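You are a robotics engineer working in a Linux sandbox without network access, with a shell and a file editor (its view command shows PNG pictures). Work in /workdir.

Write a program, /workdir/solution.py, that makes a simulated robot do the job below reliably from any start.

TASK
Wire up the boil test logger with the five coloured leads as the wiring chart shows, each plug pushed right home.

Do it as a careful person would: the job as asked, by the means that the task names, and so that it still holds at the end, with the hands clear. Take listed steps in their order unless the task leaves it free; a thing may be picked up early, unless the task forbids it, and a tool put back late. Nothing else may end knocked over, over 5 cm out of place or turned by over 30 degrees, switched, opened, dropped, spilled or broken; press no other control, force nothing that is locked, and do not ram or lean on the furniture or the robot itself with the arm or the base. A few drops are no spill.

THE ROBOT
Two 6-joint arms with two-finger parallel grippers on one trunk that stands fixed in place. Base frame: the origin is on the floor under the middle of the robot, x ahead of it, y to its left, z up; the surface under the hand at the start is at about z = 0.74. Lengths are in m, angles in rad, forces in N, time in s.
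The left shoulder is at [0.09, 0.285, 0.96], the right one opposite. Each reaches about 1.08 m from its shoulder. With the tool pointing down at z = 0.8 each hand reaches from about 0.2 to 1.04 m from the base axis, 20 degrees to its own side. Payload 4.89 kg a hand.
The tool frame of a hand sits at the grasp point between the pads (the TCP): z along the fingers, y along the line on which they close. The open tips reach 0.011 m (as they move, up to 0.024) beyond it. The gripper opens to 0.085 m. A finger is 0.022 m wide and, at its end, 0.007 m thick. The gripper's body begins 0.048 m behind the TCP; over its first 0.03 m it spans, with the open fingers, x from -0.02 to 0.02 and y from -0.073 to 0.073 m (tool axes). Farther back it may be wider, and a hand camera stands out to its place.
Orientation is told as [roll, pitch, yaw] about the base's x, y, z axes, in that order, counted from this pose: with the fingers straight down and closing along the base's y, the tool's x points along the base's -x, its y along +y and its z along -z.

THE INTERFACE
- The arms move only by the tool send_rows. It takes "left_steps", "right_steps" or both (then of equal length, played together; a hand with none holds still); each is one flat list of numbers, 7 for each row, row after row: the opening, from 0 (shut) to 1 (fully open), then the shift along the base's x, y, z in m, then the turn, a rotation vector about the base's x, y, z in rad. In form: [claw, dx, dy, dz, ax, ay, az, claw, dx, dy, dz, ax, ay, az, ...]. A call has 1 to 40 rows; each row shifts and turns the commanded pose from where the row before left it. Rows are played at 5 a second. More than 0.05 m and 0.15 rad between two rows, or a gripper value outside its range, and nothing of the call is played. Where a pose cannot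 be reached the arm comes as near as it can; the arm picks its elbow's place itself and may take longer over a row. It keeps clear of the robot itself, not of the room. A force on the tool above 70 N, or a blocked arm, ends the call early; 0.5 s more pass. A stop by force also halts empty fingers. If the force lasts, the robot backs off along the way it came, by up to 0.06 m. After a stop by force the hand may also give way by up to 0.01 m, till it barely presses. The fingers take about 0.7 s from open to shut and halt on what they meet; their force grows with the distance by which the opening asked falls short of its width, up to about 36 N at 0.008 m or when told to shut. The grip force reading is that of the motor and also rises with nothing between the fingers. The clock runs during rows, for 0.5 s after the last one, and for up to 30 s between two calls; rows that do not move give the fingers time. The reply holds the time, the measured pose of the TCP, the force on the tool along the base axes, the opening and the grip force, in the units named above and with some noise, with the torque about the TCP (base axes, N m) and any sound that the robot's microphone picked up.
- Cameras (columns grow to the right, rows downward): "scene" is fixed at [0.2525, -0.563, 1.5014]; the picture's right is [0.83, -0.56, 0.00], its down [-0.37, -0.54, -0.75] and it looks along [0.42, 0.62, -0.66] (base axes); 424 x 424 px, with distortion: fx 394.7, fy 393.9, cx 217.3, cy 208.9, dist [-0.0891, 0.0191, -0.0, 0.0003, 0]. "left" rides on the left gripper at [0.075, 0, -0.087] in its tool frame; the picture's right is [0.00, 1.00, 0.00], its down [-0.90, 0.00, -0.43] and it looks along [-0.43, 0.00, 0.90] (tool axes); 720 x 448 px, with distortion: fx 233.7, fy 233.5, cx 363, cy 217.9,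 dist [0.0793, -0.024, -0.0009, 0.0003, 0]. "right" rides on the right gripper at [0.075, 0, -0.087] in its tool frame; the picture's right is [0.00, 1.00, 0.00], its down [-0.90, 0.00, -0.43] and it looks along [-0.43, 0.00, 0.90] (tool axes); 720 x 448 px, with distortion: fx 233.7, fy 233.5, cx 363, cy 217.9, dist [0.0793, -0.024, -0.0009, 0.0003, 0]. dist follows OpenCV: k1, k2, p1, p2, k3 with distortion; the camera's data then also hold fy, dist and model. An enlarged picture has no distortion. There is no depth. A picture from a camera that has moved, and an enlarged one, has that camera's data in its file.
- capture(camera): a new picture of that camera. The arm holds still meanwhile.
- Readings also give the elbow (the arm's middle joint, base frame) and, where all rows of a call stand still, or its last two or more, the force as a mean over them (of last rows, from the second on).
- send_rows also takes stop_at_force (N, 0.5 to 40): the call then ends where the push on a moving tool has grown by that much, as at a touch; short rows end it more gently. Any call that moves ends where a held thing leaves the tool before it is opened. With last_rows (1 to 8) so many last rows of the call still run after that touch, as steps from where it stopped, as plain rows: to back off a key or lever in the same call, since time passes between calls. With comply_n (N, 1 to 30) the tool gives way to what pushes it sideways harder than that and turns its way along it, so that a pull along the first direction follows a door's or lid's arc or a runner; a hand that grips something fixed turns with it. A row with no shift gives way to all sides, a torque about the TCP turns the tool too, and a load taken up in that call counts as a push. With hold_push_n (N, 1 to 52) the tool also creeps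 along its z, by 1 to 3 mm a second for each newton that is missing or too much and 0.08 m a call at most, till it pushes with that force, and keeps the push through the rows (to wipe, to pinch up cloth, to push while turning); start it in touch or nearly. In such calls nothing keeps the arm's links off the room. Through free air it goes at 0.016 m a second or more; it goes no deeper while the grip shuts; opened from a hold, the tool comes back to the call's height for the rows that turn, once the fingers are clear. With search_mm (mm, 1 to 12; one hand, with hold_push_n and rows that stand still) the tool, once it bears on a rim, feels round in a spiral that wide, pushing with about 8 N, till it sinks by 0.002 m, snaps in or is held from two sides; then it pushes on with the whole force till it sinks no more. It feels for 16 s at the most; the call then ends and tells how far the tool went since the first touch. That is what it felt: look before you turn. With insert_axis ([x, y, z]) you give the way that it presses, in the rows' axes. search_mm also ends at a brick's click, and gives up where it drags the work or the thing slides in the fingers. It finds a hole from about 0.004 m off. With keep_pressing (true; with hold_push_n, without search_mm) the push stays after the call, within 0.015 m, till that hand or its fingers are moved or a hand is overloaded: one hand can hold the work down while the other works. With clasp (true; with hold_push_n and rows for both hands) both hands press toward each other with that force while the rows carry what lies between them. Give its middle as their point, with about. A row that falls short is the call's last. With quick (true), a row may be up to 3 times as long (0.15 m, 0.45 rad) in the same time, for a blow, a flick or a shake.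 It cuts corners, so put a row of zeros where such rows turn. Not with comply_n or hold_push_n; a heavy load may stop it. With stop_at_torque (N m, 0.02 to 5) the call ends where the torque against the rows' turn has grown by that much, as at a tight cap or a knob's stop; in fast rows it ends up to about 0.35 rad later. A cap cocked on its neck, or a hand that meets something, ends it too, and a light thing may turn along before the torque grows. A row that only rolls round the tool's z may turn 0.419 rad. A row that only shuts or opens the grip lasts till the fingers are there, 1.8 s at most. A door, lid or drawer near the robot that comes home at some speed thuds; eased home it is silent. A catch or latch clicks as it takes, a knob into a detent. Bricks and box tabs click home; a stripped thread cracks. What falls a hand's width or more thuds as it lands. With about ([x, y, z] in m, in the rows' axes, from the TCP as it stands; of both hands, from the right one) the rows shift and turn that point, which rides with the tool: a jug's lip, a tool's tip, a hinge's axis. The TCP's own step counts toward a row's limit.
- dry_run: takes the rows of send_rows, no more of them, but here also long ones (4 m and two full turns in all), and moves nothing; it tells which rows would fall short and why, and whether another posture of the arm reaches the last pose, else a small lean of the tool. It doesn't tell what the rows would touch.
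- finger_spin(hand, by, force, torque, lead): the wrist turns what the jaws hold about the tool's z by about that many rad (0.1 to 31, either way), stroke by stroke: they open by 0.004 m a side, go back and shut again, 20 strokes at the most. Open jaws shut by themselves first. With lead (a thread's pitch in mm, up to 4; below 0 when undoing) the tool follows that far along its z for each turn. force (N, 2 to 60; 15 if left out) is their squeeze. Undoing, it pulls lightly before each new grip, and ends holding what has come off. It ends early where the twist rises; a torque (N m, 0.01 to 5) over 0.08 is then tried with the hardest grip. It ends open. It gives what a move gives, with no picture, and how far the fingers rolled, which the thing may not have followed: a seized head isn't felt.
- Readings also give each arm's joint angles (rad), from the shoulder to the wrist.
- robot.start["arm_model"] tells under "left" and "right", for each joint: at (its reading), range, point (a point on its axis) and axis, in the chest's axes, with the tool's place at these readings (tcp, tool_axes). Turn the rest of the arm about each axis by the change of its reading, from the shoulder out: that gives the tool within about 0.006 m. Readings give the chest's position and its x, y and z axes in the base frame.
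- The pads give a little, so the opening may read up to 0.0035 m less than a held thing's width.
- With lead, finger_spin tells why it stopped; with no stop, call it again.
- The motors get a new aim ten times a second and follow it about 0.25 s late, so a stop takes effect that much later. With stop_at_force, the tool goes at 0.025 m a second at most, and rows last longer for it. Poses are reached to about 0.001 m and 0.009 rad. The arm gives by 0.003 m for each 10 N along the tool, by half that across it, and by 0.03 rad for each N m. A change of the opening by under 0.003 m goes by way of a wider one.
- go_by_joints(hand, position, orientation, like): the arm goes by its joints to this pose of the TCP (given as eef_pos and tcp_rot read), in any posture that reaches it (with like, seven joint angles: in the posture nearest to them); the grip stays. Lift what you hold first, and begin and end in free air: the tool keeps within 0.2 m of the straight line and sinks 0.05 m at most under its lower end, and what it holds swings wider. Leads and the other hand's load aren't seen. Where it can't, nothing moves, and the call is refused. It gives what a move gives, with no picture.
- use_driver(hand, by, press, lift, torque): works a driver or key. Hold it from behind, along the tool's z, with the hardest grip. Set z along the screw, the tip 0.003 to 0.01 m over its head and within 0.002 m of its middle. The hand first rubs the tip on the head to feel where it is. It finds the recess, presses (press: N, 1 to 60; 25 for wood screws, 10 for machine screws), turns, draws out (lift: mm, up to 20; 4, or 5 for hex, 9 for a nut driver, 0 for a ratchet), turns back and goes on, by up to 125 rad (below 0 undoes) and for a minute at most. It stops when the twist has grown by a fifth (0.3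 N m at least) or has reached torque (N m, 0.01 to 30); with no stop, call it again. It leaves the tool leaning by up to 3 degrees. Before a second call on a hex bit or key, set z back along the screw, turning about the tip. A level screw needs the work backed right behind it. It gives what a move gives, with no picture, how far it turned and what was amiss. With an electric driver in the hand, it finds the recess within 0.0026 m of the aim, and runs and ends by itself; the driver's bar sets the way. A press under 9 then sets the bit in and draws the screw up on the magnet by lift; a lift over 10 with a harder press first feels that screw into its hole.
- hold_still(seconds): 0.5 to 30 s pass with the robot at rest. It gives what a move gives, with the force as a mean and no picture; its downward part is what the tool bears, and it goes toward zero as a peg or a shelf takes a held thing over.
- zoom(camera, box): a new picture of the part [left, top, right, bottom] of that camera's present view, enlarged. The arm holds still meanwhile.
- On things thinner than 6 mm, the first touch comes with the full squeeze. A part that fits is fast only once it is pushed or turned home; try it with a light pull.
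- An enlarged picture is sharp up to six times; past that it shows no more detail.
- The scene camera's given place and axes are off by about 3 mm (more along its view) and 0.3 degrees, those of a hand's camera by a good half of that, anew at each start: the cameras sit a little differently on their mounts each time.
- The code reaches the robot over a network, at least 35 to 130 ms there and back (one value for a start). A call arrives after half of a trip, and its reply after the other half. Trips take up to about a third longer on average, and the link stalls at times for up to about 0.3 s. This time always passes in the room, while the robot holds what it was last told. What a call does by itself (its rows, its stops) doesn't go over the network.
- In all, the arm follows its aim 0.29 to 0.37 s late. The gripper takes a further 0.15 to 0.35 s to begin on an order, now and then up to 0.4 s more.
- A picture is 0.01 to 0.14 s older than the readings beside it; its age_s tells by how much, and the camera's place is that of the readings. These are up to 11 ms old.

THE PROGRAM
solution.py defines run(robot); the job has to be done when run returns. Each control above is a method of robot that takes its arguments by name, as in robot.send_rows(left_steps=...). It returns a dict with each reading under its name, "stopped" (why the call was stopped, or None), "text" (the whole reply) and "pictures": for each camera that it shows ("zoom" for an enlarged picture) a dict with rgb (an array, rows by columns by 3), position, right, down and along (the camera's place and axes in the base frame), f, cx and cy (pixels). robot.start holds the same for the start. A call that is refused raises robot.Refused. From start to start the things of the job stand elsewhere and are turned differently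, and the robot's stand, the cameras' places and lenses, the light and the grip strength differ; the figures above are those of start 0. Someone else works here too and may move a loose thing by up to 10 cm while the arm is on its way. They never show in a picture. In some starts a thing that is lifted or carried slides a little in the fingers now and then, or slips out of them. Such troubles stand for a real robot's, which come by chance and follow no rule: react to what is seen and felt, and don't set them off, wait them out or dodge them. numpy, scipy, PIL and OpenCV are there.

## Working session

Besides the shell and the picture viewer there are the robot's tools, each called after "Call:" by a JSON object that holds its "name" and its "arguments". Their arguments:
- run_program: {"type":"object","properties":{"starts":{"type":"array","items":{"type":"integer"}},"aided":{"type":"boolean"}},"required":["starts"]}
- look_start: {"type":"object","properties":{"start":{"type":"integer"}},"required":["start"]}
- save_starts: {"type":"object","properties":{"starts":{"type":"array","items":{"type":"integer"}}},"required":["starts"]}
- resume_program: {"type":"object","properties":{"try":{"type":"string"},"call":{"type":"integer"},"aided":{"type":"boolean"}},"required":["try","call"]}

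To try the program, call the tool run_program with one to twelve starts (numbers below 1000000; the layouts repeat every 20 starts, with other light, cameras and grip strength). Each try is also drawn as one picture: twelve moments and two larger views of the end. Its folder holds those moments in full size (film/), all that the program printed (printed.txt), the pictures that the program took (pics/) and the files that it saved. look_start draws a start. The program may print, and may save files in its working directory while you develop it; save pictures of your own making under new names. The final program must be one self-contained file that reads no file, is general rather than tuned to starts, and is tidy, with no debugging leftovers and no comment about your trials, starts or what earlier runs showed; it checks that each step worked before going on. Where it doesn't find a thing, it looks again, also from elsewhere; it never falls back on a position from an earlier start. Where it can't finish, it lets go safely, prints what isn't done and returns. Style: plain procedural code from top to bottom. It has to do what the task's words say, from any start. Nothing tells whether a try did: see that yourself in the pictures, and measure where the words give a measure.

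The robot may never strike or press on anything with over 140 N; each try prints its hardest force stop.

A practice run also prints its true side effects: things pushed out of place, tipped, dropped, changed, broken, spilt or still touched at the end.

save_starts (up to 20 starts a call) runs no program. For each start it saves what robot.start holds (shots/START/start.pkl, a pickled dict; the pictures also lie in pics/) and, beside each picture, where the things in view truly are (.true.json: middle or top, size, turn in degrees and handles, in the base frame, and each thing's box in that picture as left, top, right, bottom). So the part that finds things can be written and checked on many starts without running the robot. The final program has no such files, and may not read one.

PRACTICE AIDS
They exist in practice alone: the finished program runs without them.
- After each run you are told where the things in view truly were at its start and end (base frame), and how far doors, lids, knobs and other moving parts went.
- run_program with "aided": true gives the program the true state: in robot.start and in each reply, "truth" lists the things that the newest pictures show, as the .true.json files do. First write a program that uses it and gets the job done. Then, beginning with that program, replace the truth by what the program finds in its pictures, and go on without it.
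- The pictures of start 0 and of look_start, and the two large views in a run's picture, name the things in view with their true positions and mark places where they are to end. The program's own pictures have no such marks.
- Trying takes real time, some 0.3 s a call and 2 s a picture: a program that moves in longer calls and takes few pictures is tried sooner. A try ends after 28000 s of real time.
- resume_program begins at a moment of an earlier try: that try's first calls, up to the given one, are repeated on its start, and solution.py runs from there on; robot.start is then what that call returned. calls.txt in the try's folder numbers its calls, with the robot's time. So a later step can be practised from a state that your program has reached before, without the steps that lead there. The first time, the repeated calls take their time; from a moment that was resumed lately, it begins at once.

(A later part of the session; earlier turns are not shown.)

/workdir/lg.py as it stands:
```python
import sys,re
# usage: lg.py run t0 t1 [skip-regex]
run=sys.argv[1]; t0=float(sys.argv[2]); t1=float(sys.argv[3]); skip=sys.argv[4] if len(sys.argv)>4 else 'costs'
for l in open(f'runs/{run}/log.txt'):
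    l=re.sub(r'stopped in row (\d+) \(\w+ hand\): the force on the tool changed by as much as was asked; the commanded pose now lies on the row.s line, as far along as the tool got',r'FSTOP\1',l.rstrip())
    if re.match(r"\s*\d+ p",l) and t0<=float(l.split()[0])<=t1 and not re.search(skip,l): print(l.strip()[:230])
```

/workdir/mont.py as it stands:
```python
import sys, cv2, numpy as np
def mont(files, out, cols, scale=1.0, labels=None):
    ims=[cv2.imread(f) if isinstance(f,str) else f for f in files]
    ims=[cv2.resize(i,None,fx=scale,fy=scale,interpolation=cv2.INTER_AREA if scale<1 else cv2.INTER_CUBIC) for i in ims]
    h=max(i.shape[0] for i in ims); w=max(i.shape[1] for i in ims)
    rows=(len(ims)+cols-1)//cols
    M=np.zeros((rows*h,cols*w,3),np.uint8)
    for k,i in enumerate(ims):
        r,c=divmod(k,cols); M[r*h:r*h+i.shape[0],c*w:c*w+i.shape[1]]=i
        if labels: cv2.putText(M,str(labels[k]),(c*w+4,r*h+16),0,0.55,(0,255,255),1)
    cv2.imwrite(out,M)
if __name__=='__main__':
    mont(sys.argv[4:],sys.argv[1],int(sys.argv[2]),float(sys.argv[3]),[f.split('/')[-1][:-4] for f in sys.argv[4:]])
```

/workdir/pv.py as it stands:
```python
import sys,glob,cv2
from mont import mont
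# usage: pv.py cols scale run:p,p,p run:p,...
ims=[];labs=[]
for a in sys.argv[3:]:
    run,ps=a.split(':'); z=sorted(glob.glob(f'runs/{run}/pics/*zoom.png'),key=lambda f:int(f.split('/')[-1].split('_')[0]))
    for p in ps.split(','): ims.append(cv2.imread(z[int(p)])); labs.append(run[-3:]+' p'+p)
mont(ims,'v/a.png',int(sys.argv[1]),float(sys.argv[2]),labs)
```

View /workdir/runs/015_start164/film.png

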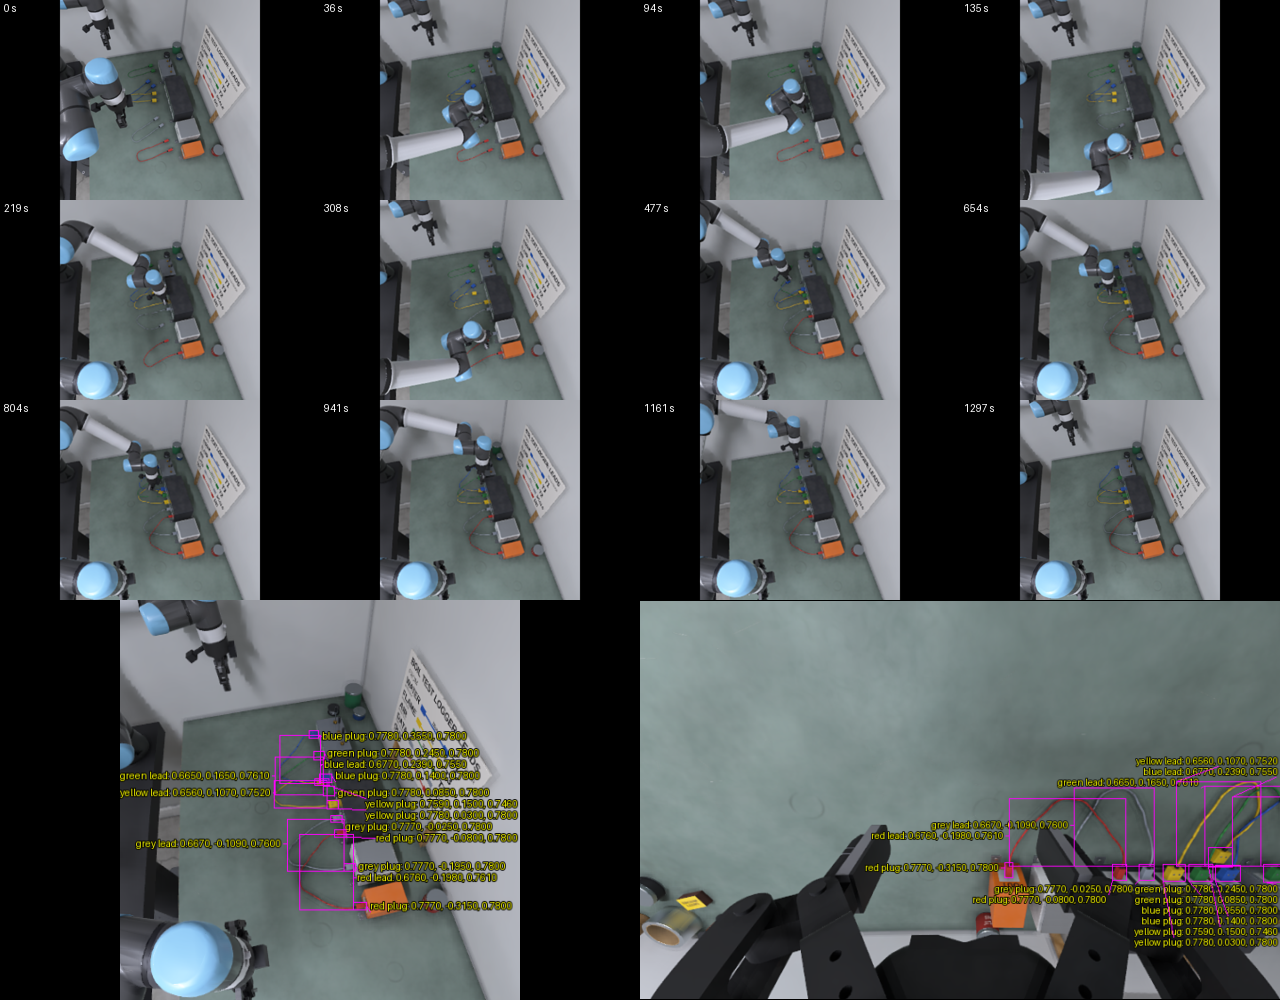

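```bash
cd /workdir && ls runs/014_start142 runs/011_start124; ls runs/*/pics 2>/dev/null | head; grep -n "costs" runs/015_start164/log.txt | head -9 | cut -c1-250; sed -n 1,12p runs/015_start164/calls.txt | cut -c1-200
```

```text
runs/011_start124:
calls.txt
film.png
log.txt
pics.pkl
printed.txt
solution.py

runs/014_start142:
calls.txt
film.png
log.txt
pics.pkl
printed.txt
solution.py
5:   64 p3 costs [('T1', 2.04), ('WATER', 4.76), ('T3', 0.25), ('FLAME', 6.0), ('T2', 3.14), ('AIR', 5.61), ('DATA', 0.47), ('SCALE', 0.07), ('OUT', 0.07), ('DC', 1.1)]
20:  117 p10 costs [('T1', 2.04), ('WATER', 4.76), ('T3', 0.25), ('FLAME', 6.0), ('T2', 3.14), ('AIR', 5.61), ('DATA', 0.47), ('OUT', 0.07), ('DC', 0.94)]
35:  166 p17 costs [('T1', 2.04), ('WATER', 4.76), ('T3', 0.25), ('FLAME', 6.0), ('T2', 3.14), ('AIR', 5.61), ('DATA', 0.47), ('DC', 1.02)]
37:  178 p19 costs [('T1', 1.89), ('WATER', 4.61), ('T3', 0.1), ('FLAME', 5.84), ('T2', 2.99), ('AIR', 5.46), ('DATA', 0.62), ('DC', 1.17)]
52:  230 p26 costs [('T1', 1.84), ('WATER', 4.62), ('FLAME', 5.97), ('T2', 2.69), ('AIR', 5.46), ('DATA', 0.62), ('DC', 1.17)]
54:  243 p28 costs [('T1', 1.99), ('WATER', 4.77), ('FLAME', 6.12), ('T2', 2.84), ('AIR', 5.61), ('DATA', 0.47), ('DC', 1.02)]
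69:  293 p35 costs [('T1', 1.99), ('WATER', 4.77), ('FLAME', 6.12), ('T2', 2.84), ('AIR', 5.61), ('DC', 0.28)]
84:  342 p40 costs [('T1', 1.99), ('WATER', 4.77), ('FLAME', 6.12), ('T2', 2.84), ('AIR', 5.61)]
86:  353 p42 costs [('T1', 1.84), ('WATER', 4.6), ('FLAME', 5.98), ('T2', 2.69), ('AIR', 5.46)]
1 2.2 s send_rows
2 5.1 s send_rows
3 8.7 s send_rows
4 8.8 s capture
5 11.1 s send_rows
6 11.2 s capture
7 13.5 s send_rows
8 13.7 s capture
9 16.8 s send_rows
10 16.9 s capture
11 19.6 s send_rows
12 19.7 s capture
```

```bash
cd /workdir
cp -r src src_r015; python3 lg.py 015_start171 0 1400 'costs|down|hover|trimmed|holes|in hand|enter|push|width|gripped|cable offset|survey right' | cut -c1-220 | head -90
```

```text
0 p-1 panel at [ 0.789  0.027 -0.005], likeness 0.86
43 p-1 fit [0.79   0.0295 0.7806] -0.0009 [ 1.  -0.4  3.5 -3.4  1.7 -1.2] [ 0.6  1.4 -0.2 -2.3  3.9 -1.1] [3, 4, 3, 4, 4, 3, 4, 3, 3, 3] 0.2
49 p1 survey left [('blu', -114, 162, -23, 0.99), ('blu', -91, 216, -23, 0.98), ('yel', -126, 95, 7, 0.97), ('yel', -119, 35, 7, 0.95), ('gre', -179, 237, 30, 0.97), ('gre', -211, 289, 30, 0.96)]
65 p4 MOVE SCALE [-60.7, -84.7, -35.0] -28 0.98
65 p4 grasp 0.25 0.002  None
89 p6 carry True None 0.0165 [ 0.9  0.7 -0.6]
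97 p8 gap SCALE 0.2 skew 0.0 0.68
111 p11 MOVE OUT [-88.6, -273.1, -33.5] 18 0.67
111 p11 grasp 0.25 0.002  None
136 p13 carry True None 0.0127 [-0.3 -0.1 -0.4]
148 p16 gap OUT -0.2 skew 0.9 0.96
171 p20 survey left [('blu', -114, 162, -23, 0.99), ('blu', -91, 216, -23, 0.99), ('yel', -126, 95, 7, 0.97), ('yel', -119, 35, 7, 0.95), ('gre', -179, 237, 30, 0.98), ('gre', -211, 289, 30, 0.95)]
175 p21 MOVE T3 [-119.7, 34.6, -33.4] 6 0.69
175 p21 grasp 0.25 0.002  None
201 p23 carry True None 0.0249 [ 0.2 -0.4 -0.1]
213 p25 gap T3 -0.4 skew -0.0 0.97
224 p27 survey left [('blu', -114, 162, -23, 0.99), ('blu', -91, 216, -23, 0.98), ('yel', -126, 95, 7, 0.97), ('gre', -179, 237, 30, 0.98), ('gre', -210, 289, 30, 0.94)]
228 p28 MOVE T1 [-114.4, 161.6, -33.5] -22 0.68
228 p28 grasp 0.25 0.002  None
255 p30 carry True None 0.0253 [-0.3  1.2  0.2]
264 p32 gap T1 -0.7 skew 0.1 0.97
274 p34 survey left [('blu', -91, 217, -30, 0.98), ('yel', -126, 94, 7, 0.98), ('gre', -179, 237, 30, 0.98), ('gre', -211, 289, 30, 0.97)]
290 p37 MOVE DATA [-90.1, -138.1, -34.9] -29 0.99
290 p37 grasp 0.25 0.002  None
316 p39 carry True None 0.0169 [0.  0.2 0.4]
331 p42 gap DATA -0.6 skew -0.4 0.71
343 p45 MOVE DC [-107.3, -216.0, -33.5] 19 0.72
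343 p45 grasp 0.15 0.002 crowded [-6.0, -6.0, 0.0]
378 p48 carry True None 0.0129 [-0.5  0.5 -0.2]
388 p49 search 9.9 [-1.9 -0.9  0.6] stopped in row 5 (right hand): it sank and bears again, or is held from two sides; the commanded pose is now the measured one
390 p50 gap DC -0.6 skew 0.4 0.96
405 p52 survey left [('blu', -91, 219, -30, 0.99), ('yel', -124, 96, 22, 0.96), ('gre', -179, 237, 30, 0.96), ('gre', -210, 289, 30, 0.95)]
410 p53 MOVE T2 [-179.5, 237.8, -33.4] 31 0.79
410 p53 grasp 0.15 0.002 crowded [0.0, 0.0, 0.0]
430 p56 cable span -0.004 0.25
441 p58 survey left [('blu', -79, 261, 7, 0.99), ('yel', -123, 96, 22, 0.87), ('gre', -211, 289, 30, 0.97), ('gre', -176, 239, 30, 0.85)]
445 p59 MOVE WATER [-79.2, 260.8, -33.4] 6 0.81
445 p59 grasp 0.25 0.002  None
471 p61 carry True None 0.0248 [-0.1 -0.4  0.1]
483 p63 gap WATER -0.5 skew -0.0 1.0
493 p65 survey left [('yel', -124, 96, 22, 0.96), ('gre', -211, 289, 30, 0.96), ('gre', -176, 239, 30, 0.92)]
496 p66 MOVE FLAME [-124.3, 96.6, -33.4] 23 0.7
496 p66 grasp 0.25 0.002  None
527 p68 carry True None 0.0254 [ 0.1  0.5 -0.4]
535 p70 gap FLAME -0.5 skew 0.3 1.0
544 p72 survey left [('gre', -211, 289, 30, 0.96), ('gre', -175, 239, 30, 0.91)]
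548 p73 MOVE T2 [-176.3, 238.8, -33.4] 30 0.73
548 p73 grasp 0.15 0.002 crowded [-6.0, 3.0, 0.0]
568 p76 cable span -0.004 0.05
573 p76 carry False FSTOP5 0.025 [ 3.   2.  -1.4]
573 p76 LAY DOWN snagged 0.025
575 p76 carry False FSTOP8 0.025 [ 0.8  0.8 -1.3]
585 p78 survey left [('gre', -211, 290, 30, 0.87), ('gre', -196, 265, 37, 0.86)]
588 p79 MOVE T2 [-196.5, 264.8, -33.4] 38 0.72
588 p79 drag 18 0.0 [0.0, 0.0, 0.0] [-52.0, -18.0, 0.0] -0.67
610 p80 pinched 0.0025
625 p82 survey left [('gre', -214, 290, 22, 0.97), ('gre', -236, 217, 0, 0.81)]
628 p83 MOVE T2 [-236.9, 216.8, -33.4] 1 0.93
628 p83 grasp 0.25 0.002  None
660 p85 carry True None 0.0247 [-0.7  0.  -0.3]
672 p87 gap T2 -0.4 skew 0.2 1.0
682 p89 survey left [('gre', -214, 289, 75, 0.95)]
685 p90 MOVE AIR [-211.9, 287.8, -33.4] 70 0.94
685 p90 grasp 0.25 0.002  None
714 p92 carry True None 0.0252 [-0.6  0.8  0.1]
725 p95 gap AIR -0.8 skew 0.5 1.0
729 p95 survey left []
731 p96 gap WATER 0.2 skew 3.8 1.0
734 p97 gap FLAME -0.5 skew 0.3 1.0
738 p98 gap AIR -0.5 skew 0.4 1.0
741 p99 gap T1 -0.5 skew -0.2 1.0
745 p100 gap T2 -0.6 skew 0.3 1.0
748 p101 gap T3 -0.8 skew 0.0 1.0
757 p102 gap SCALE -1.0 skew 0.6 1.0
760 p103 gap DC -1.0 skew 0.2 1.0
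764 p104 gap DATA -1.2 skew -0.2 1.0
767 p105 gap OUT -1.3 skew 0.3 1.0
```

Call:
{"name": "run_program", "arguments": {"starts": [164,171]}}

```text
start 164: the program ran to its end; ended at 1200 s after 720 calls; force stops 0; side effects: none; picture: runs/016_start164/film.png
truly, at the start (base frame, m): green lead middle [0.621, 0.367, 0.743]; green plug middle [0.736, 0.414, 0.746], turned -82.0 degrees; green plug middle [0.744, 0.354, 0.746], turned -82.0 degrees; blue lead middle [0.601, 0.167, 0.744]; blue plug middle [0.685, 0.256, 0.746], turned -59.0 degrees; blue plug middle [0.719, 0.206, 0.746], turned -59.0 degrees; yellow lead middle [0.59, 0.129, 0.743]; yellow plug middle [0.713, 0.137, 0.747], turned -96.0 degrees; yellow plug middle [0.702, 0.079, 0.746], turned -99.0 degrees; grey lead middle [0.59, -0.134, 0.742]; grey plug middle [0.685, -0.059, 0.745], turned -66.0 degrees; grey plug middle [0.709, -0.114, 0.745], turned -66.0 degrees; red lead middle [0.606, -0.269, 0.743]; red plug middle [0.717, -0.221, 0.746], turned -81.0 degrees; red plug middle [0.727, -0.28, 0.746], turned -81.0 degrees
truly, at the end (base frame, m): green lead middle [0.665, 0.166, 0.76]; green plug middle [0.778, 0.245, 0.78], turned -90.0 degrees; green plug middle [0.778, 0.085, 0.78], turned -90.0 degrees; blue lead middle [0.688, 0.239, 0.754]; blue plug middle [0.778, 0.355, 0.78], turned -90.0 degrees; blue plug middle [0.777, 0.141, 0.78], turned -93.0 degrees; yellow lead middle [0.651, 0.109, 0.751]; yellow plug middle [0.748, 0.174, 0.746], turned -102.0 degrees; yellow plug middle [0.778, 0.03, 0.78], turned -90.0 degrees; grey lead middle [0.667, -0.108, 0.76]; grey plug middle [0.776, -0.025, 0.78], turned -90.0 degrees; grey plug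 middle [0.776, -0.195, 0.781], turned -90.0 degrees; red lead middle [0.676, -0.198, 0.761]; red plug middle [0.777, -0.08, 0.78], turned -90.0 degrees; red plug middle [0.777, -0.315, 0.78], turned -90.0 degrees
Not done: no plug is right home in FLAME.
{'FLAME': 'bddddddmdmmd'}

start 171: the program ran to its end; ended at 798 s after 444 calls; force stops 0; side effects: none; picture: runs/016_start171/film.png
truly, at the start (base frame, m): green lead middle [0.495, 0.231, 0.743]; green plug middle [0.58, 0.321, 0.746], turned -58.0 degrees; green plug middle [0.612, 0.27, 0.746], turned -58.0 degrees; blue lead middle [0.577, 0.253, 0.747]; blue plug middle [0.7, 0.246, 0.746], turned -112.0 degrees; blue plug middle [0.678, 0.191, 0.746], turned -112.0 degrees; yellow lead middle [0.55, 0.081, 0.743]; yellow plug middle [0.665, 0.124, 0.746], turned -83.0 degrees; yellow plug middle [0.672, 0.065, 0.746], turned -83.0 degrees; grey lead middle [0.611, -0.025, 0.742]; grey plug middle [0.728, -0.056, 0.745], turned -119.0 degrees; grey plug middle [0.699, -0.108, 0.745], turned -119.0 degrees; red lead middle [0.579, -0.25, 0.743]; red plug middle [0.682, -0.186, 0.746], turned -72.0 degrees; red plug middle [0.7, -0.243, 0.746], turned -72.0 degrees
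truly, at the end (base frame, m): green lead middle [0.665, 0.165, 0.759]; green plug middle [0.778, 0.245, 0.78], turned -90.0 degrees; green plug middle [0.778, 0.085, 0.78], turned -90.0 degrees; blue lead middle [0.674, 0.252, 0.764]; blue plug middle [0.778, 0.355, 0.78], turned -90.0 degrees; blue plug middle [0.778, 0.14, 0.78], turned -90.0 degrees; yellow lead middle [0.682, 0.165, 0.764]; yellow plug middle [0.778, 0.3, 0.78], turned -91.0 degrees; yellow plug middle [0.778, 0.03, 0.78], turned -90.0 degrees; grey lead middle [0.667, -0.108, 0.759]; grey plug middle [0.776, -0.025, 0.78], turned -90.0 degrees; grey plug middle [0.777, -0.195, 0.78], turned -90.0 degrees; red lead middle [0.676, -0.198, 0.76]; red plug middle [0.777, -0.08, 0.779], turned -90.0 degrees; red plug middle [0.777, -0.315, 0.78], turned -90.0 degrees
{'WATER': 'mh', 'T2': 'mh'}
```

```bash
cd /workdir && python3 lg.py 016_start164 330 1400 'costs|down|hover|gap|trimmed|holes|in hand|enter|push|width|gripped|survey right' | cut -c1-200 | head -70
```

```text
348 p38 carry True None 0.0128 [ 0.5  0.3 -0.4]
377 p42 survey left [('blu', -105, 224, 30, 0.98), ('blu', -73, 174, 30, 0.95), ('yel', -78, 110, -7, 0.95), ('gre', -55, 384, 8, 0.9), ('gre', -48, 324, 8, 0.87)]
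382 p43 MOVE T1 [-72.8, 174.1, -33.5] 31 0.6
382 p43 grasp 0.25 0.002  None
408 p45 carry True None 0.0253 [-0.5  0.9 -0.3]
433 p49 survey left [('blu', -105, 224, 30, 0.98), ('yel', -29, 111, 23, 0.83), ('gre', -55, 384, 8, 0.89), ('gre', -46, 325, 8, 0.85)]
440 p50 MOVE T2 [-48.0, 323.5, -33.4] 8 0.73
440 p50 grasp 0.25 0.002  None
475 p52 carry True None 0.0253 [ 0.4  0.3 -1.2]
496 p56 survey left [('blu', -106, 224, 30, 0.98), ('yel', -29, 111, 23, 0.86), ('gre', -64, 359, 60, 0.86)]
502 p57 MOVE WATER [-106.4, 224.1, -33.5] 31 0.68
502 p57 grasp 0.15 0.002 crowded [0.0, 0.0, 0.0]
537 p60 carry True None 0.0247 [ 0.4  0.3 -0.3]
560 p64 survey left [('yel', -26, 110, 0, 0.79), ('gre', -73, 335, 60, 0.87)]
565 p65 MOVE AIR [-73.5, 333.9, -33.5] 62 0.94
565 p65 grasp 0.25 0.005 crowded [0.0, 0.0, 0.0]
600 p68 carry True None 0.025 [ 0.1  0.  -1. ]
626 p73 survey left [('yel', -26, 109, 0, 0.82)]
628 p74 MOVE FLAME [-37.3, 110.8, -33.5] 180 0.41
628 p74 blocked
638 p76 survey left [('yel', -26, 109, 0, 0.83)]
641 p77 MOVE FLAME [-38.0, 110.7, -33.5] 0 0.42
641 p77 drag 0 0.0 [-1.0, -12.0, 0.0] [-56.6, -17.7, 0.0] 0.08
654 p78 cable offset 0 None
663 p78 pinched 0.0
678 p80 survey left [('yel', -29, 109, -30, 0.81)]
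682 p81 MOVE FLAME [-31.0, 108.9, -33.5] -28 0.44
682 p81 drag 6 0.0 [-9.6, -5.0, 0.0] [-62.9, -3.7, 0.0] 0.51
696 p82 cable offset 0 None
704 p82 pinched 0.0001
720 p84 survey left [('yel', -25, 100, -45, 0.91)]
723 p85 MOVE FLAME [-25.6, 101.3, -33.5] -43 0.56
723 p85 drag 18 0.0 [-5.3, -7.3, 0.0] [-64.1, 0.8, 0.0] 0.63
738 p86 cable offset 76 10.5
748 p88 survey left [('yel', -24, 105, -45, 0.87)]
751 p89 MOVE FLAME [-25.7, 105.7, -33.5] -43 0.49
751 p89 drag 12 0.0 [-5.7, -7.0, 0.0] [-64.5, 3.1, 0.0] 0.69
767 p90 cable offset 79 10.5
776 p92 survey left [('yel', -23, 99, -52, 0.91)]
779 p93 MOVE FLAME [-23.7, 100.7, -33.5] -50 0.51
779 p93 drag 18 0.0 [-6.1, -6.7, 0.0] [-64.8, 5.1, 0.0] 0.74
794 p94 cable offset 79 5.0
804 p96 survey left [('yel', -23, 97, -52, 0.89)]
807 p97 MOVE FLAME [-22.9, 99.0, -33.5] -52 0.51
807 p97 drag 24 0.0 [-5.8, -6.9, 0.0] [-64.6, 3.6, 0.0] 0.7
822 p98 cable offset 79 5.0
831 p98 pinched 0.0
844 p98 off [-2.4, -6.0, 1.7] [ 0.002 -0.004  0.004] [0.662 0.291 0.96 ]
848 p100 survey left [('yel', -54, 127, -30, 0.95)]
851 p101 MOVE FLAME [-56.9, 126.7, -33.5] -29 0.58
851 p101 grasp 0.15 0.002 crowded [-3.0, -3.0, 0.0]
874 p105 survey left [('yel', -25, 144, -15, 0.76)]
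877 p106 MOVE FLAME [-26.7, 143.4, -33.4] -16 0.59
877 p106 drag 0 0.0 [-3.2, -11.6, 0.0] [-59.9, -11.8, 0.0] 0.27
892 p107 cable offset 73 6.0
899 p107 pinched 0.0065
904 p107 drag stopped FSTOP4
914 p109 survey left [('yel', -45, 145, -7, 0.78)]
917 p110 MOVE FLAME [-47.0, 145.8, -33.5] -10 0.57
917 p110 grasp 0.15 0.005 crowded [12.0, 12.0, 0.0]
940 p114 survey left [('yel', -58, 126, -30, 0.87)]
943 p115 MOVE FLAME [-57.8, 128.1, -33.5] -25 0.55
943 p115 grasp 0.15 0.002 crowded [-3.0, -12.0, 0.0]
966 p119 survey left [('yel', -26, 142, -22, 0.84)]
968 p120 MOVE FLAME [-28.9, 142.7, -33.4] -25 0.57
968 p120 drag 0 0.0 [-4.5, -11.1, 0.0] [-61.5, -8.1, 0.0] 0.38
981 p121 cable offset 78 2.5
990 p121 pinched 0.0072
993 p121 drag stopped FSTOP7
1002 p123 survey left [('yel', -43, 146, -7, 0.79)]
```

```bash
cd /workdir && python3 pv.py 3 0.62 016_start164:41,43,45,48,55,74,78,101,110
```

```text
(no output)
```

View /workdir/v/a.png

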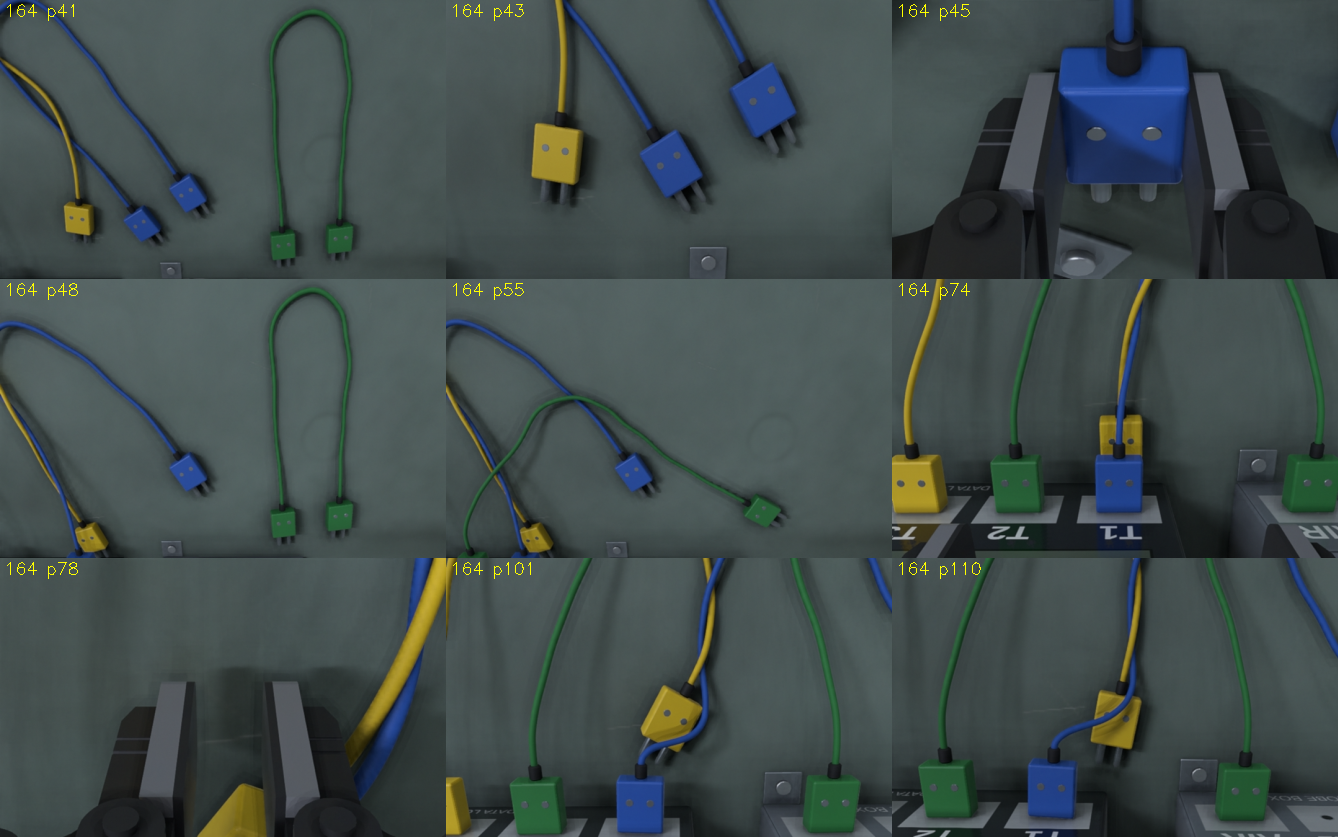

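```bash
cd /workdir && grep -h "in hand" runs/01[1456]*/log.txt | awk '{for(i=1;i<=NF;i++) if($i=="slide") s=$(i+1); if($0~/tilt/){for(i=1;i<=NF;i++) if($i=="tilt") t=$(i+1)}; if(s>0.7||t>0.04) print}' | head -20; echo; grep -c "in hand" runs/01[1456]*/log.txt | awk -F: '{s+=$2} END {print s}'; grep "left the tool" runs/01[1456]*/log.txt | cut -c1-150 | head -20; grep -h "not there" runs/01[1456]*/log.txt | wc -l; grep "LAY DOWN" runs/01[1456]*/log.txt | cut -c1-120
```

```text
  258 p28 in hand [0.3, 0.3, -1.1] slide 0.8 tilt 0.002 1.0
  488 p58 in hand [2.4, 0.5, -1.2] slide 1.1 tilt 0.009 0.89
  157 p14 in hand [0.1, -0.1, -1.1] slide 0.8 tilt 0.0 0.99
  726 p83 in hand [1.5, 0.9, -1.4] slide 0.9 tilt 0.003 0.86
  150 p14 in hand [0.3, 0.2, -1.3] slide 0.9 tilt 0.054 0.9
  265 p29 in hand [0.4, 0.3, -1.4] slide 0.8 tilt 0.014 0.98
  552 p63 in hand [0.6, 0.9, -1.2] slide 1.0 tilt 0.007 0.99
  615 p68 in hand [0.5, -0.9, -0.6] slide 0.9 tilt 0.01 1.0
  595 p68 in hand [-0.0, -0.0, -1.6] slide 1.3 tilt 0.019 1.0
  140 p14 in hand [0.9, 0.1, 0.4] slide 0.9 tilt 0.004 0.91
  415 p51 in hand [0.6, -0.1, 0.4] slide 0.8 tilt 0.017 1.0
  307 p33 in hand [1.2, 0.4, -0.1] slide 0.8 tilt 0.012 1.0
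  592 p70 in hand [0.1, -0.7, -1.2] slide 1.0 tilt 0.001 0.99
  492 p59 in hand [2.4, 0.5, -1.1] slide 1.3 tilt 0.009 0.75
  688 p84 in hand [1.4, -0.9, -0.7] slide 1.0 tilt 0.001 1.0
  900 p110 in hand [1.3, -1.3, -1.0] slide 1.3 tilt 0.016 0.77
  484 p61 in hand [0.6, 0.4, -0.9] slide 0.5 tilt 0.046 1.0
  340 p40 in hand [2.1, -0.4, -0.5] slide 1.1 tilt 0.0 0.85
  511 p62 in hand [1.6, 0.9, -1.3] slide 0.9 tilt 0.008 1.0
  277 p33 in hand [1.1, 0.8, -0.8] slide 0.8 tilt 0.012 0.94

443
runs/015_start164/log.txt:  739 p86 drag stopped stopped in row 4 (left hand): the held thing left the tool; the commanded pose is now the measured on
runs/015_start164/log.txt:  819 p94 drag stopped stopped in row 5 (left hand): the held thing left the tool; the commanded pose is now the measured on
runs/015_start166/log.txt:  695 p83 drag stopped stopped in row 7 (right hand): the held thing left the tool; the commanded pose is now the measured o
2
runs/011_start122/log.txt:  632 p74 LAY DOWN None 0.0172
runs/011_start122/log.txt:  732 p84 LAY DOWN None 0.017
runs/014_start142/log.txt:  508 p62 LAY DOWN None 0.0171
runs/014_start146/log.txt:  527 p66 LAY DOWN stopped in row 6 (right hand): the force on the tool changed by as much as 
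runs/014_start146/log.txt:  635 p78 LAY DOWN stopped in row 17 (left hand): the force on the tool changed by as much as 
runs/014_start146/log.txt:  743 p92 LAY DOWN stopped in row 18 (left hand): the force on the tool changed by as much as 
runs/014_start146/log.txt:  837 p102 LAY DOWN stopped in row 16 (left hand): the force on the tool changed by as much as
runs/014_start146/log.txt:  954 p118 LAY DOWN stopped in row 6 (left hand): the force on the tool changed by as much as 
runs/015_start169/log.txt:  451 p54 LAY DOWN snagged 0.0249
runs/015_start171/log.txt:  573 p76 LAY DOWN snagged 0.025
runs/016_start171/log.txt:  476 p54 LAY DOWN missed 0.0019
```

```bash
cd /workdir && python3 pv.py 3 0.62 016_start171:0,1,51 016_start164:0,1,2; python3 lg.py 016_start171 380 900 'down|hover|trimmed|holes|in hand|enter|push|width|gripped|survey right|carry|gap' | cut -c1-200 | head -40
```

```text
419 p48 costs [('WATER', 4.37), ('FLAME', 5.49), ('T2', 2.47), ('AIR', 5.68)]
432 p50 survey left [('blu', -93, 217, -30, 0.97), ('yel', -124, 99, 30, 0.94), ('gre', -179, 237, 30, 0.98), ('gre', -211, 289, 30, 0.97)]
432 p50 costs [('WATER', 4.25), ('FLAME', 5.34), ('T2', 2.31), ('AIR', 5.53)]
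437 p51 MOVE T2 [-179.6, 237.6, -33.4] 31 0.83
437 p51 grasp 0.15 0.002 crowded [0.0, 0.0, 0.0]
476 p54 LAY DOWN missed 0.0019
488 p56 survey left [('blu', -65, 176, 52, 1.02), ('yel', -125, 97, 30, 0.93), ('gre', -211, 289, 30, 0.97), ('gre', -184, 239, 22, 0.95)]
488 p56 costs [('WATER', 4.27), ('FLAME', 4.83), ('T2', 1.86), ('AIR', 4.92)]
494 p57 MOVE T2 [-184.8, 239.4, -33.4] 26 0.92
494 p57 grasp 0.25 0.002  None
548 p63 survey left [('blu', -66, 177, 52, 1.01), ('yel', -124, 97, 30, 0.95), ('gre', -210, 289, 75, 0.96)]
548 p63 costs [('WATER', 0.58), ('FLAME', 4.64), ('AIR', 1.02)]
553 p64 MOVE WATER [-70.2, 183.4, -33.5] 49 0.44
553 p64 grasp 0.25 0.002  None
581 p67 survey left [('blu', -68, 179, 45, 1.01), ('yel', -124, 99, 30, 0.96), ('gre', -210, 289, 75, 0.96)]
581 p67 costs [('WATER', 1.08), ('FLAME', 4.65), ('AIR', 1.04)]
586 p68 MOVE AIR [-209.5, 287.8, -33.4] 72 0.95
586 p68 grasp 0.25 0.002  None
638 p74 survey left [('blu', -61, 192, 22, 0.95), ('yel', -124, 95, 22, 0.88)]
638 p74 costs [('WATER', 0.83), ('FLAME', 4.68)]
642 p75 MOVE WATER [-62.1, 192.7, -33.4] 24 0.75
642 p75 grasp 0.15 0.002 crowded [0.0, 0.0, 0.0]
699 p82 survey left [('yel', -124, 99, 30, 0.82)]
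699 p82 costs [('FLAME', 0.34)]
702 p83 MOVE FLAME [-124.4, 97.6, -33.5] 28 0.74
702 p83 grasp 0.15 0.002 crowded [3.0, 3.0, 0.0]
755 p88 survey left []
```

View /workdir/v/a.png

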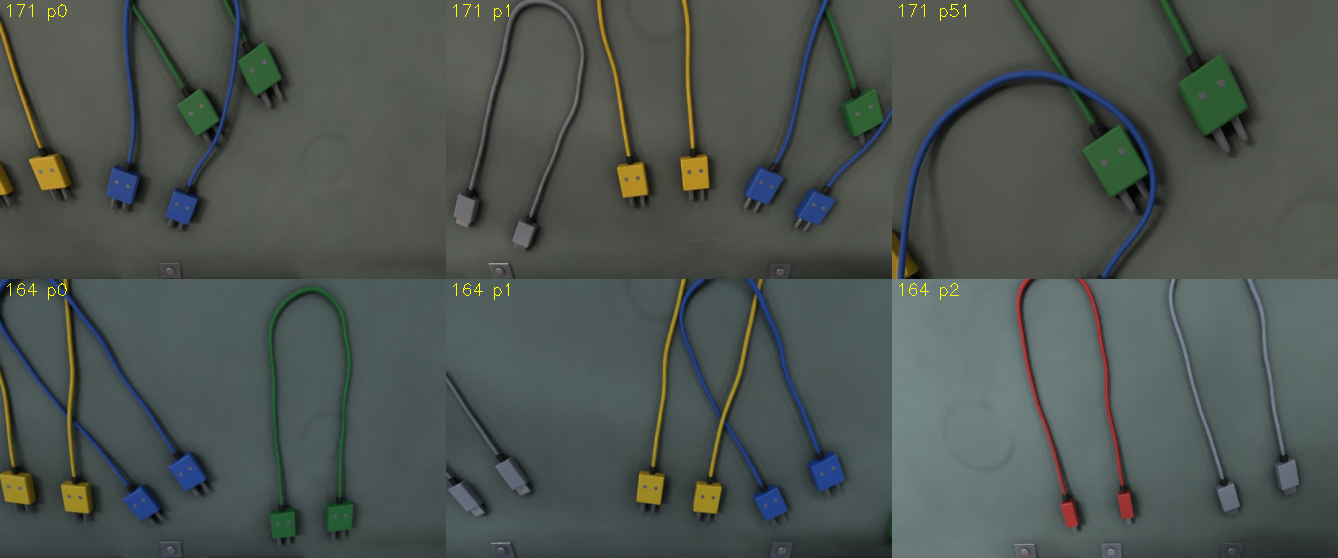

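```bash
cd /workdir && python3 lg.py 016_start171 437 490 | cut -c1-250;  python3 lg.py 016_start171 553 582 | cut -c1-250; python3 pv.py 3 0.62 016_start171:53,54,55,64,65,75
```

```text
437 p51 MOVE T2 [-179.6, 237.6, -33.4] 31 0.83
437 p51 grasp 0.15 0.002 crowded [0.0, 0.0, 0.0]
443 p52 hover 0 [-0.1, 0.4, 0.0] 0.005 1.0
448 p52 down [-0.0, -0.6, 0.2] [0.  0.4 0. ]
452 p53 hover 1 [-0.2, -0.1, -0.1] 0.004 1.0
457 p53 down [0.1, 0.3, -0.1] [-0.5  0.3 -1.1]
459 p53 width 0.0258 [-0.9  0.6  8.6]
459 p54 gripped [2.4, -1.1, 0.0] 0.59 free [0.6, 0.1, 0.9] 0.043 0.63
476 p54 carry True None 0.0019 [-1.1 -0.6  0.3]
476 p54 LAY DOWN missed 0.0019
488 p56 survey left [('blu', -65, 176, 52, 1.02), ('yel', -125, 97, 30, 0.93), ('gre', -211, 289, 30, 0.97), ('gre', -184, 239, 22, 0.95)]
553 p64 MOVE WATER [-70.2, 183.4, -33.5] 49 0.44
553 p64 grasp 0.25 0.002  None
559 p65 hover 0 [10.0, 0.9, 0.1] 0.006 0.44
566 p65 down [-0.5, -0.2, 0.1] [-0.8  0.1 -0.5]
568 p65 width 0.0132 [ 1.5 -1.1 -0.5]
581 p67 survey left [('blu', -68, 179, 45, 1.01), ('yel', -124, 99, 30, 0.96), ('gre', -210, 289, 75, 0.96)]
```

View /workdir/v/a.png

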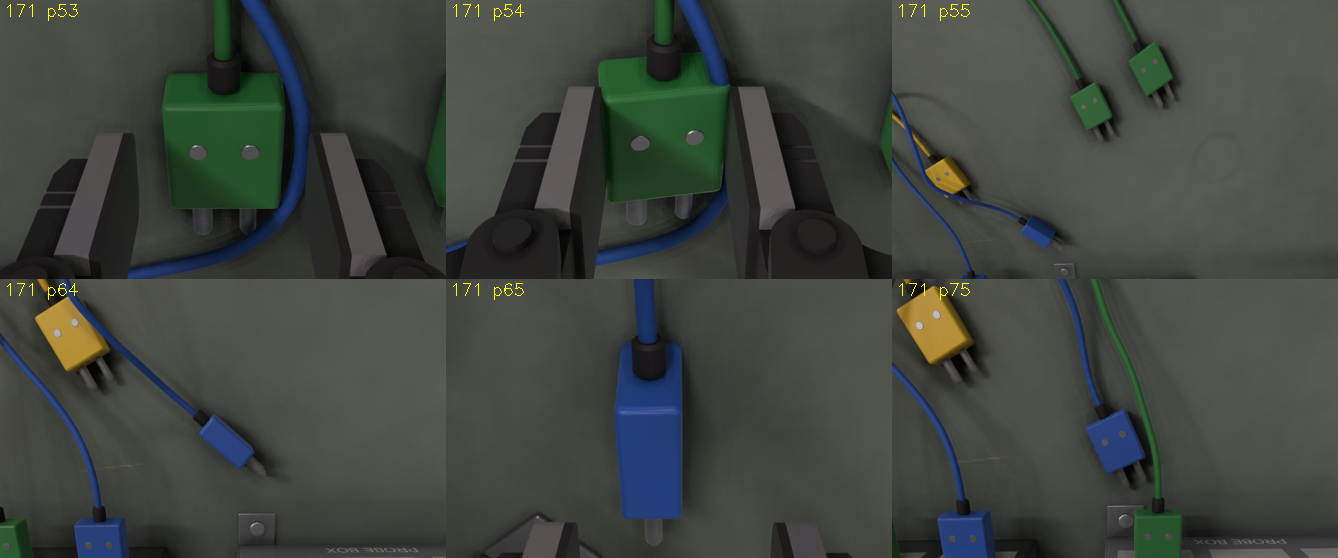

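```bash
cd /workdir && cat > t16.py <<'E'
import re,glob,numpy as np,sys
rows=[]
for f in sorted(glob.glob('runs/01[4-9]*/log.txt')+glob.glob('runs/02*/log.txt')):
    L=open(f).read().split('\n'); sock=None; crowded=False
    for i,l in enumerate(L):
        if ' MOVE ' in l: sock=l.split()[3]
        if ' grasp ' in l: crowded='crowded' in l
        if ' width ' in l: w=float(l.split()[3])
        m=re.search(r'(p\d+) gripped \[(.*?)\] (\S+) free \[(.*?)\] (\S+) (\S+)',l)
        if m:
            nxt=next((x for x in L[i+1:] if ' gap ' in x or 'LAY' in x or 'survey' in x),'')
            rows.append((f.split('/')[1],m[1],sock,crowded,w,float(m[3]),float(m[6]),m[2],'home' if ' gap ' in nxt else 'LAY' if 'LAY' in nxt else 'rej'))
for kind,ss in (('TC',('T1','T2','T3','AIR','WATER','FLAME')),('grey',('DATA','SCALE')),('red',('OUT','DC'))):
    r=[x for x in rows if x[2] in ss]; w=np.array([x[4] for x in r]); a=np.array([x[6] for x in r])
    print(kind,len(r),np.percentile(w,[0,2,50,98,100]).round(4),np.percentile(a,[0,2,10,50]).round(2))
for x in rows:
    if x[6]<.8 or x[8]!='home': print(*x)
E
python3 t16.py; grep -B3 "not there" runs/01[1456]*/log.txt | cut -c1-220
```

```text
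TC 163 [0.0245 0.0245 0.025  0.0255 0.0258] [0.63 0.81 0.9  0.98]
grey 56 [0.0165 0.0166 0.0171 0.0176 0.0246] [0.5  0.62 0.7  0.86]
red 52 [0.0125 0.0126 0.013  0.0135 0.0136] [0.82 0.83 0.84 0.93]
014_start142 p58 SCALE False 0.0168 0.62 0.71 0.1, 0.5, -0.0 home
014_start142 p67 SCALE False 0.0168 0.75 0.75 0.1, 0.8, -0.0 home
014_start146 p66 SCALE True 0.0174 0.62 0.62 -1.8, 0.6, -0.0 LAY
014_start146 p78 WATER True 0.0248 0.98 0.97 -0.4, -0.0, -0.0 LAY
014_start146 p92 WATER True 0.0252 0.93 0.95 0.5, 0.5, 0.0 LAY
014_start146 p102 WATER True 0.0253 0.87 0.92 3.5, -0.1, -0.0 LAY
014_start146 p109 SCALE False 0.0168 0.76 0.79 -0.1, 0.8, -0.0 home
014_start146 p118 WATER True 0.0251 0.87 0.88 0.5, 1.2, -0.0 LAY
014_start149 p54 SCALE True 0.0166 0.67 0.66 0.6, 0.6, -0.0 home
014_start150 p24 SCALE False 0.0169 0.81 0.78 0.3, 1.9, -0.0 home
015_start162 p59 SCALE False 0.017 0.63 0.65 0.0, -0.7, -0.0 home
015_start162 p76 DATA True 0.0169 0.72 0.74 0.4, -0.7, -0.0 home
015_start166 p79 SCALE True 0.0166 0.5 0.5 -2.2, -0.2, -0.0 rej
015_start167 p13 SCALE False 0.0175 0.69 0.7 -0.2, 1.1, -0.0 home
015_start169 p54 WATER True 0.0249 0.7 0.69 0.3, 1.3, 0.0 LAY
015_start169 p100 SCALE True 0.0169 0.69 0.64 -0.3, 0.6, -0.0 home
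015_start171 p56 T2 True 0.0257 0.81 0.84 2.8, -1.2, -0.0 rej
015_start171 p76 T2 True 0.025 0.95 0.95 0.2, 0.4, -0.0 LAY
015_start173 p68 WATER True 0.0252 0.77 0.78 0.5, 0.4, 0.0 home
015_start174 p13 DATA False 0.017 0.73 0.79 0.4, -1.2, -0.0 home
015_start178 p43 SCALE False 0.0169 0.72 0.78 -0.1, 0.2, -0.0 home
016_start171 p54 T2 True 0.0258 0.59 0.63 2.4, -1.1, 0.0 LAY
runs/011_start120/log.txt-  430 p51 survey left []
runs/011_start120/log.txt-  430 p51 costs [('DATA', 2.3), ('SCALE', 0.16), ('DC', 1.96)]
runs/011_start120/log.txt-  438 p51 off [-5.2, -2.2, 2.6] [ 0.004 -0.008  0.001] [ 0.672 -0.029  0.896]
runs/011_start120/log.txt:  440 p52 not there
--
runs/011_start122/log.txt-  461 p52 gap T3 [-0.8, 0.1, 0.0] 0.99
runs/011_start122/log.txt-  465 p52 survey left []
runs/011_start122/log.txt-  465 p52 costs [('DATA', 1.28), ('SCALE', 0.74), ('DC', 1.61)]
runs/011_start122/log.txt:  474 p53 not there
```

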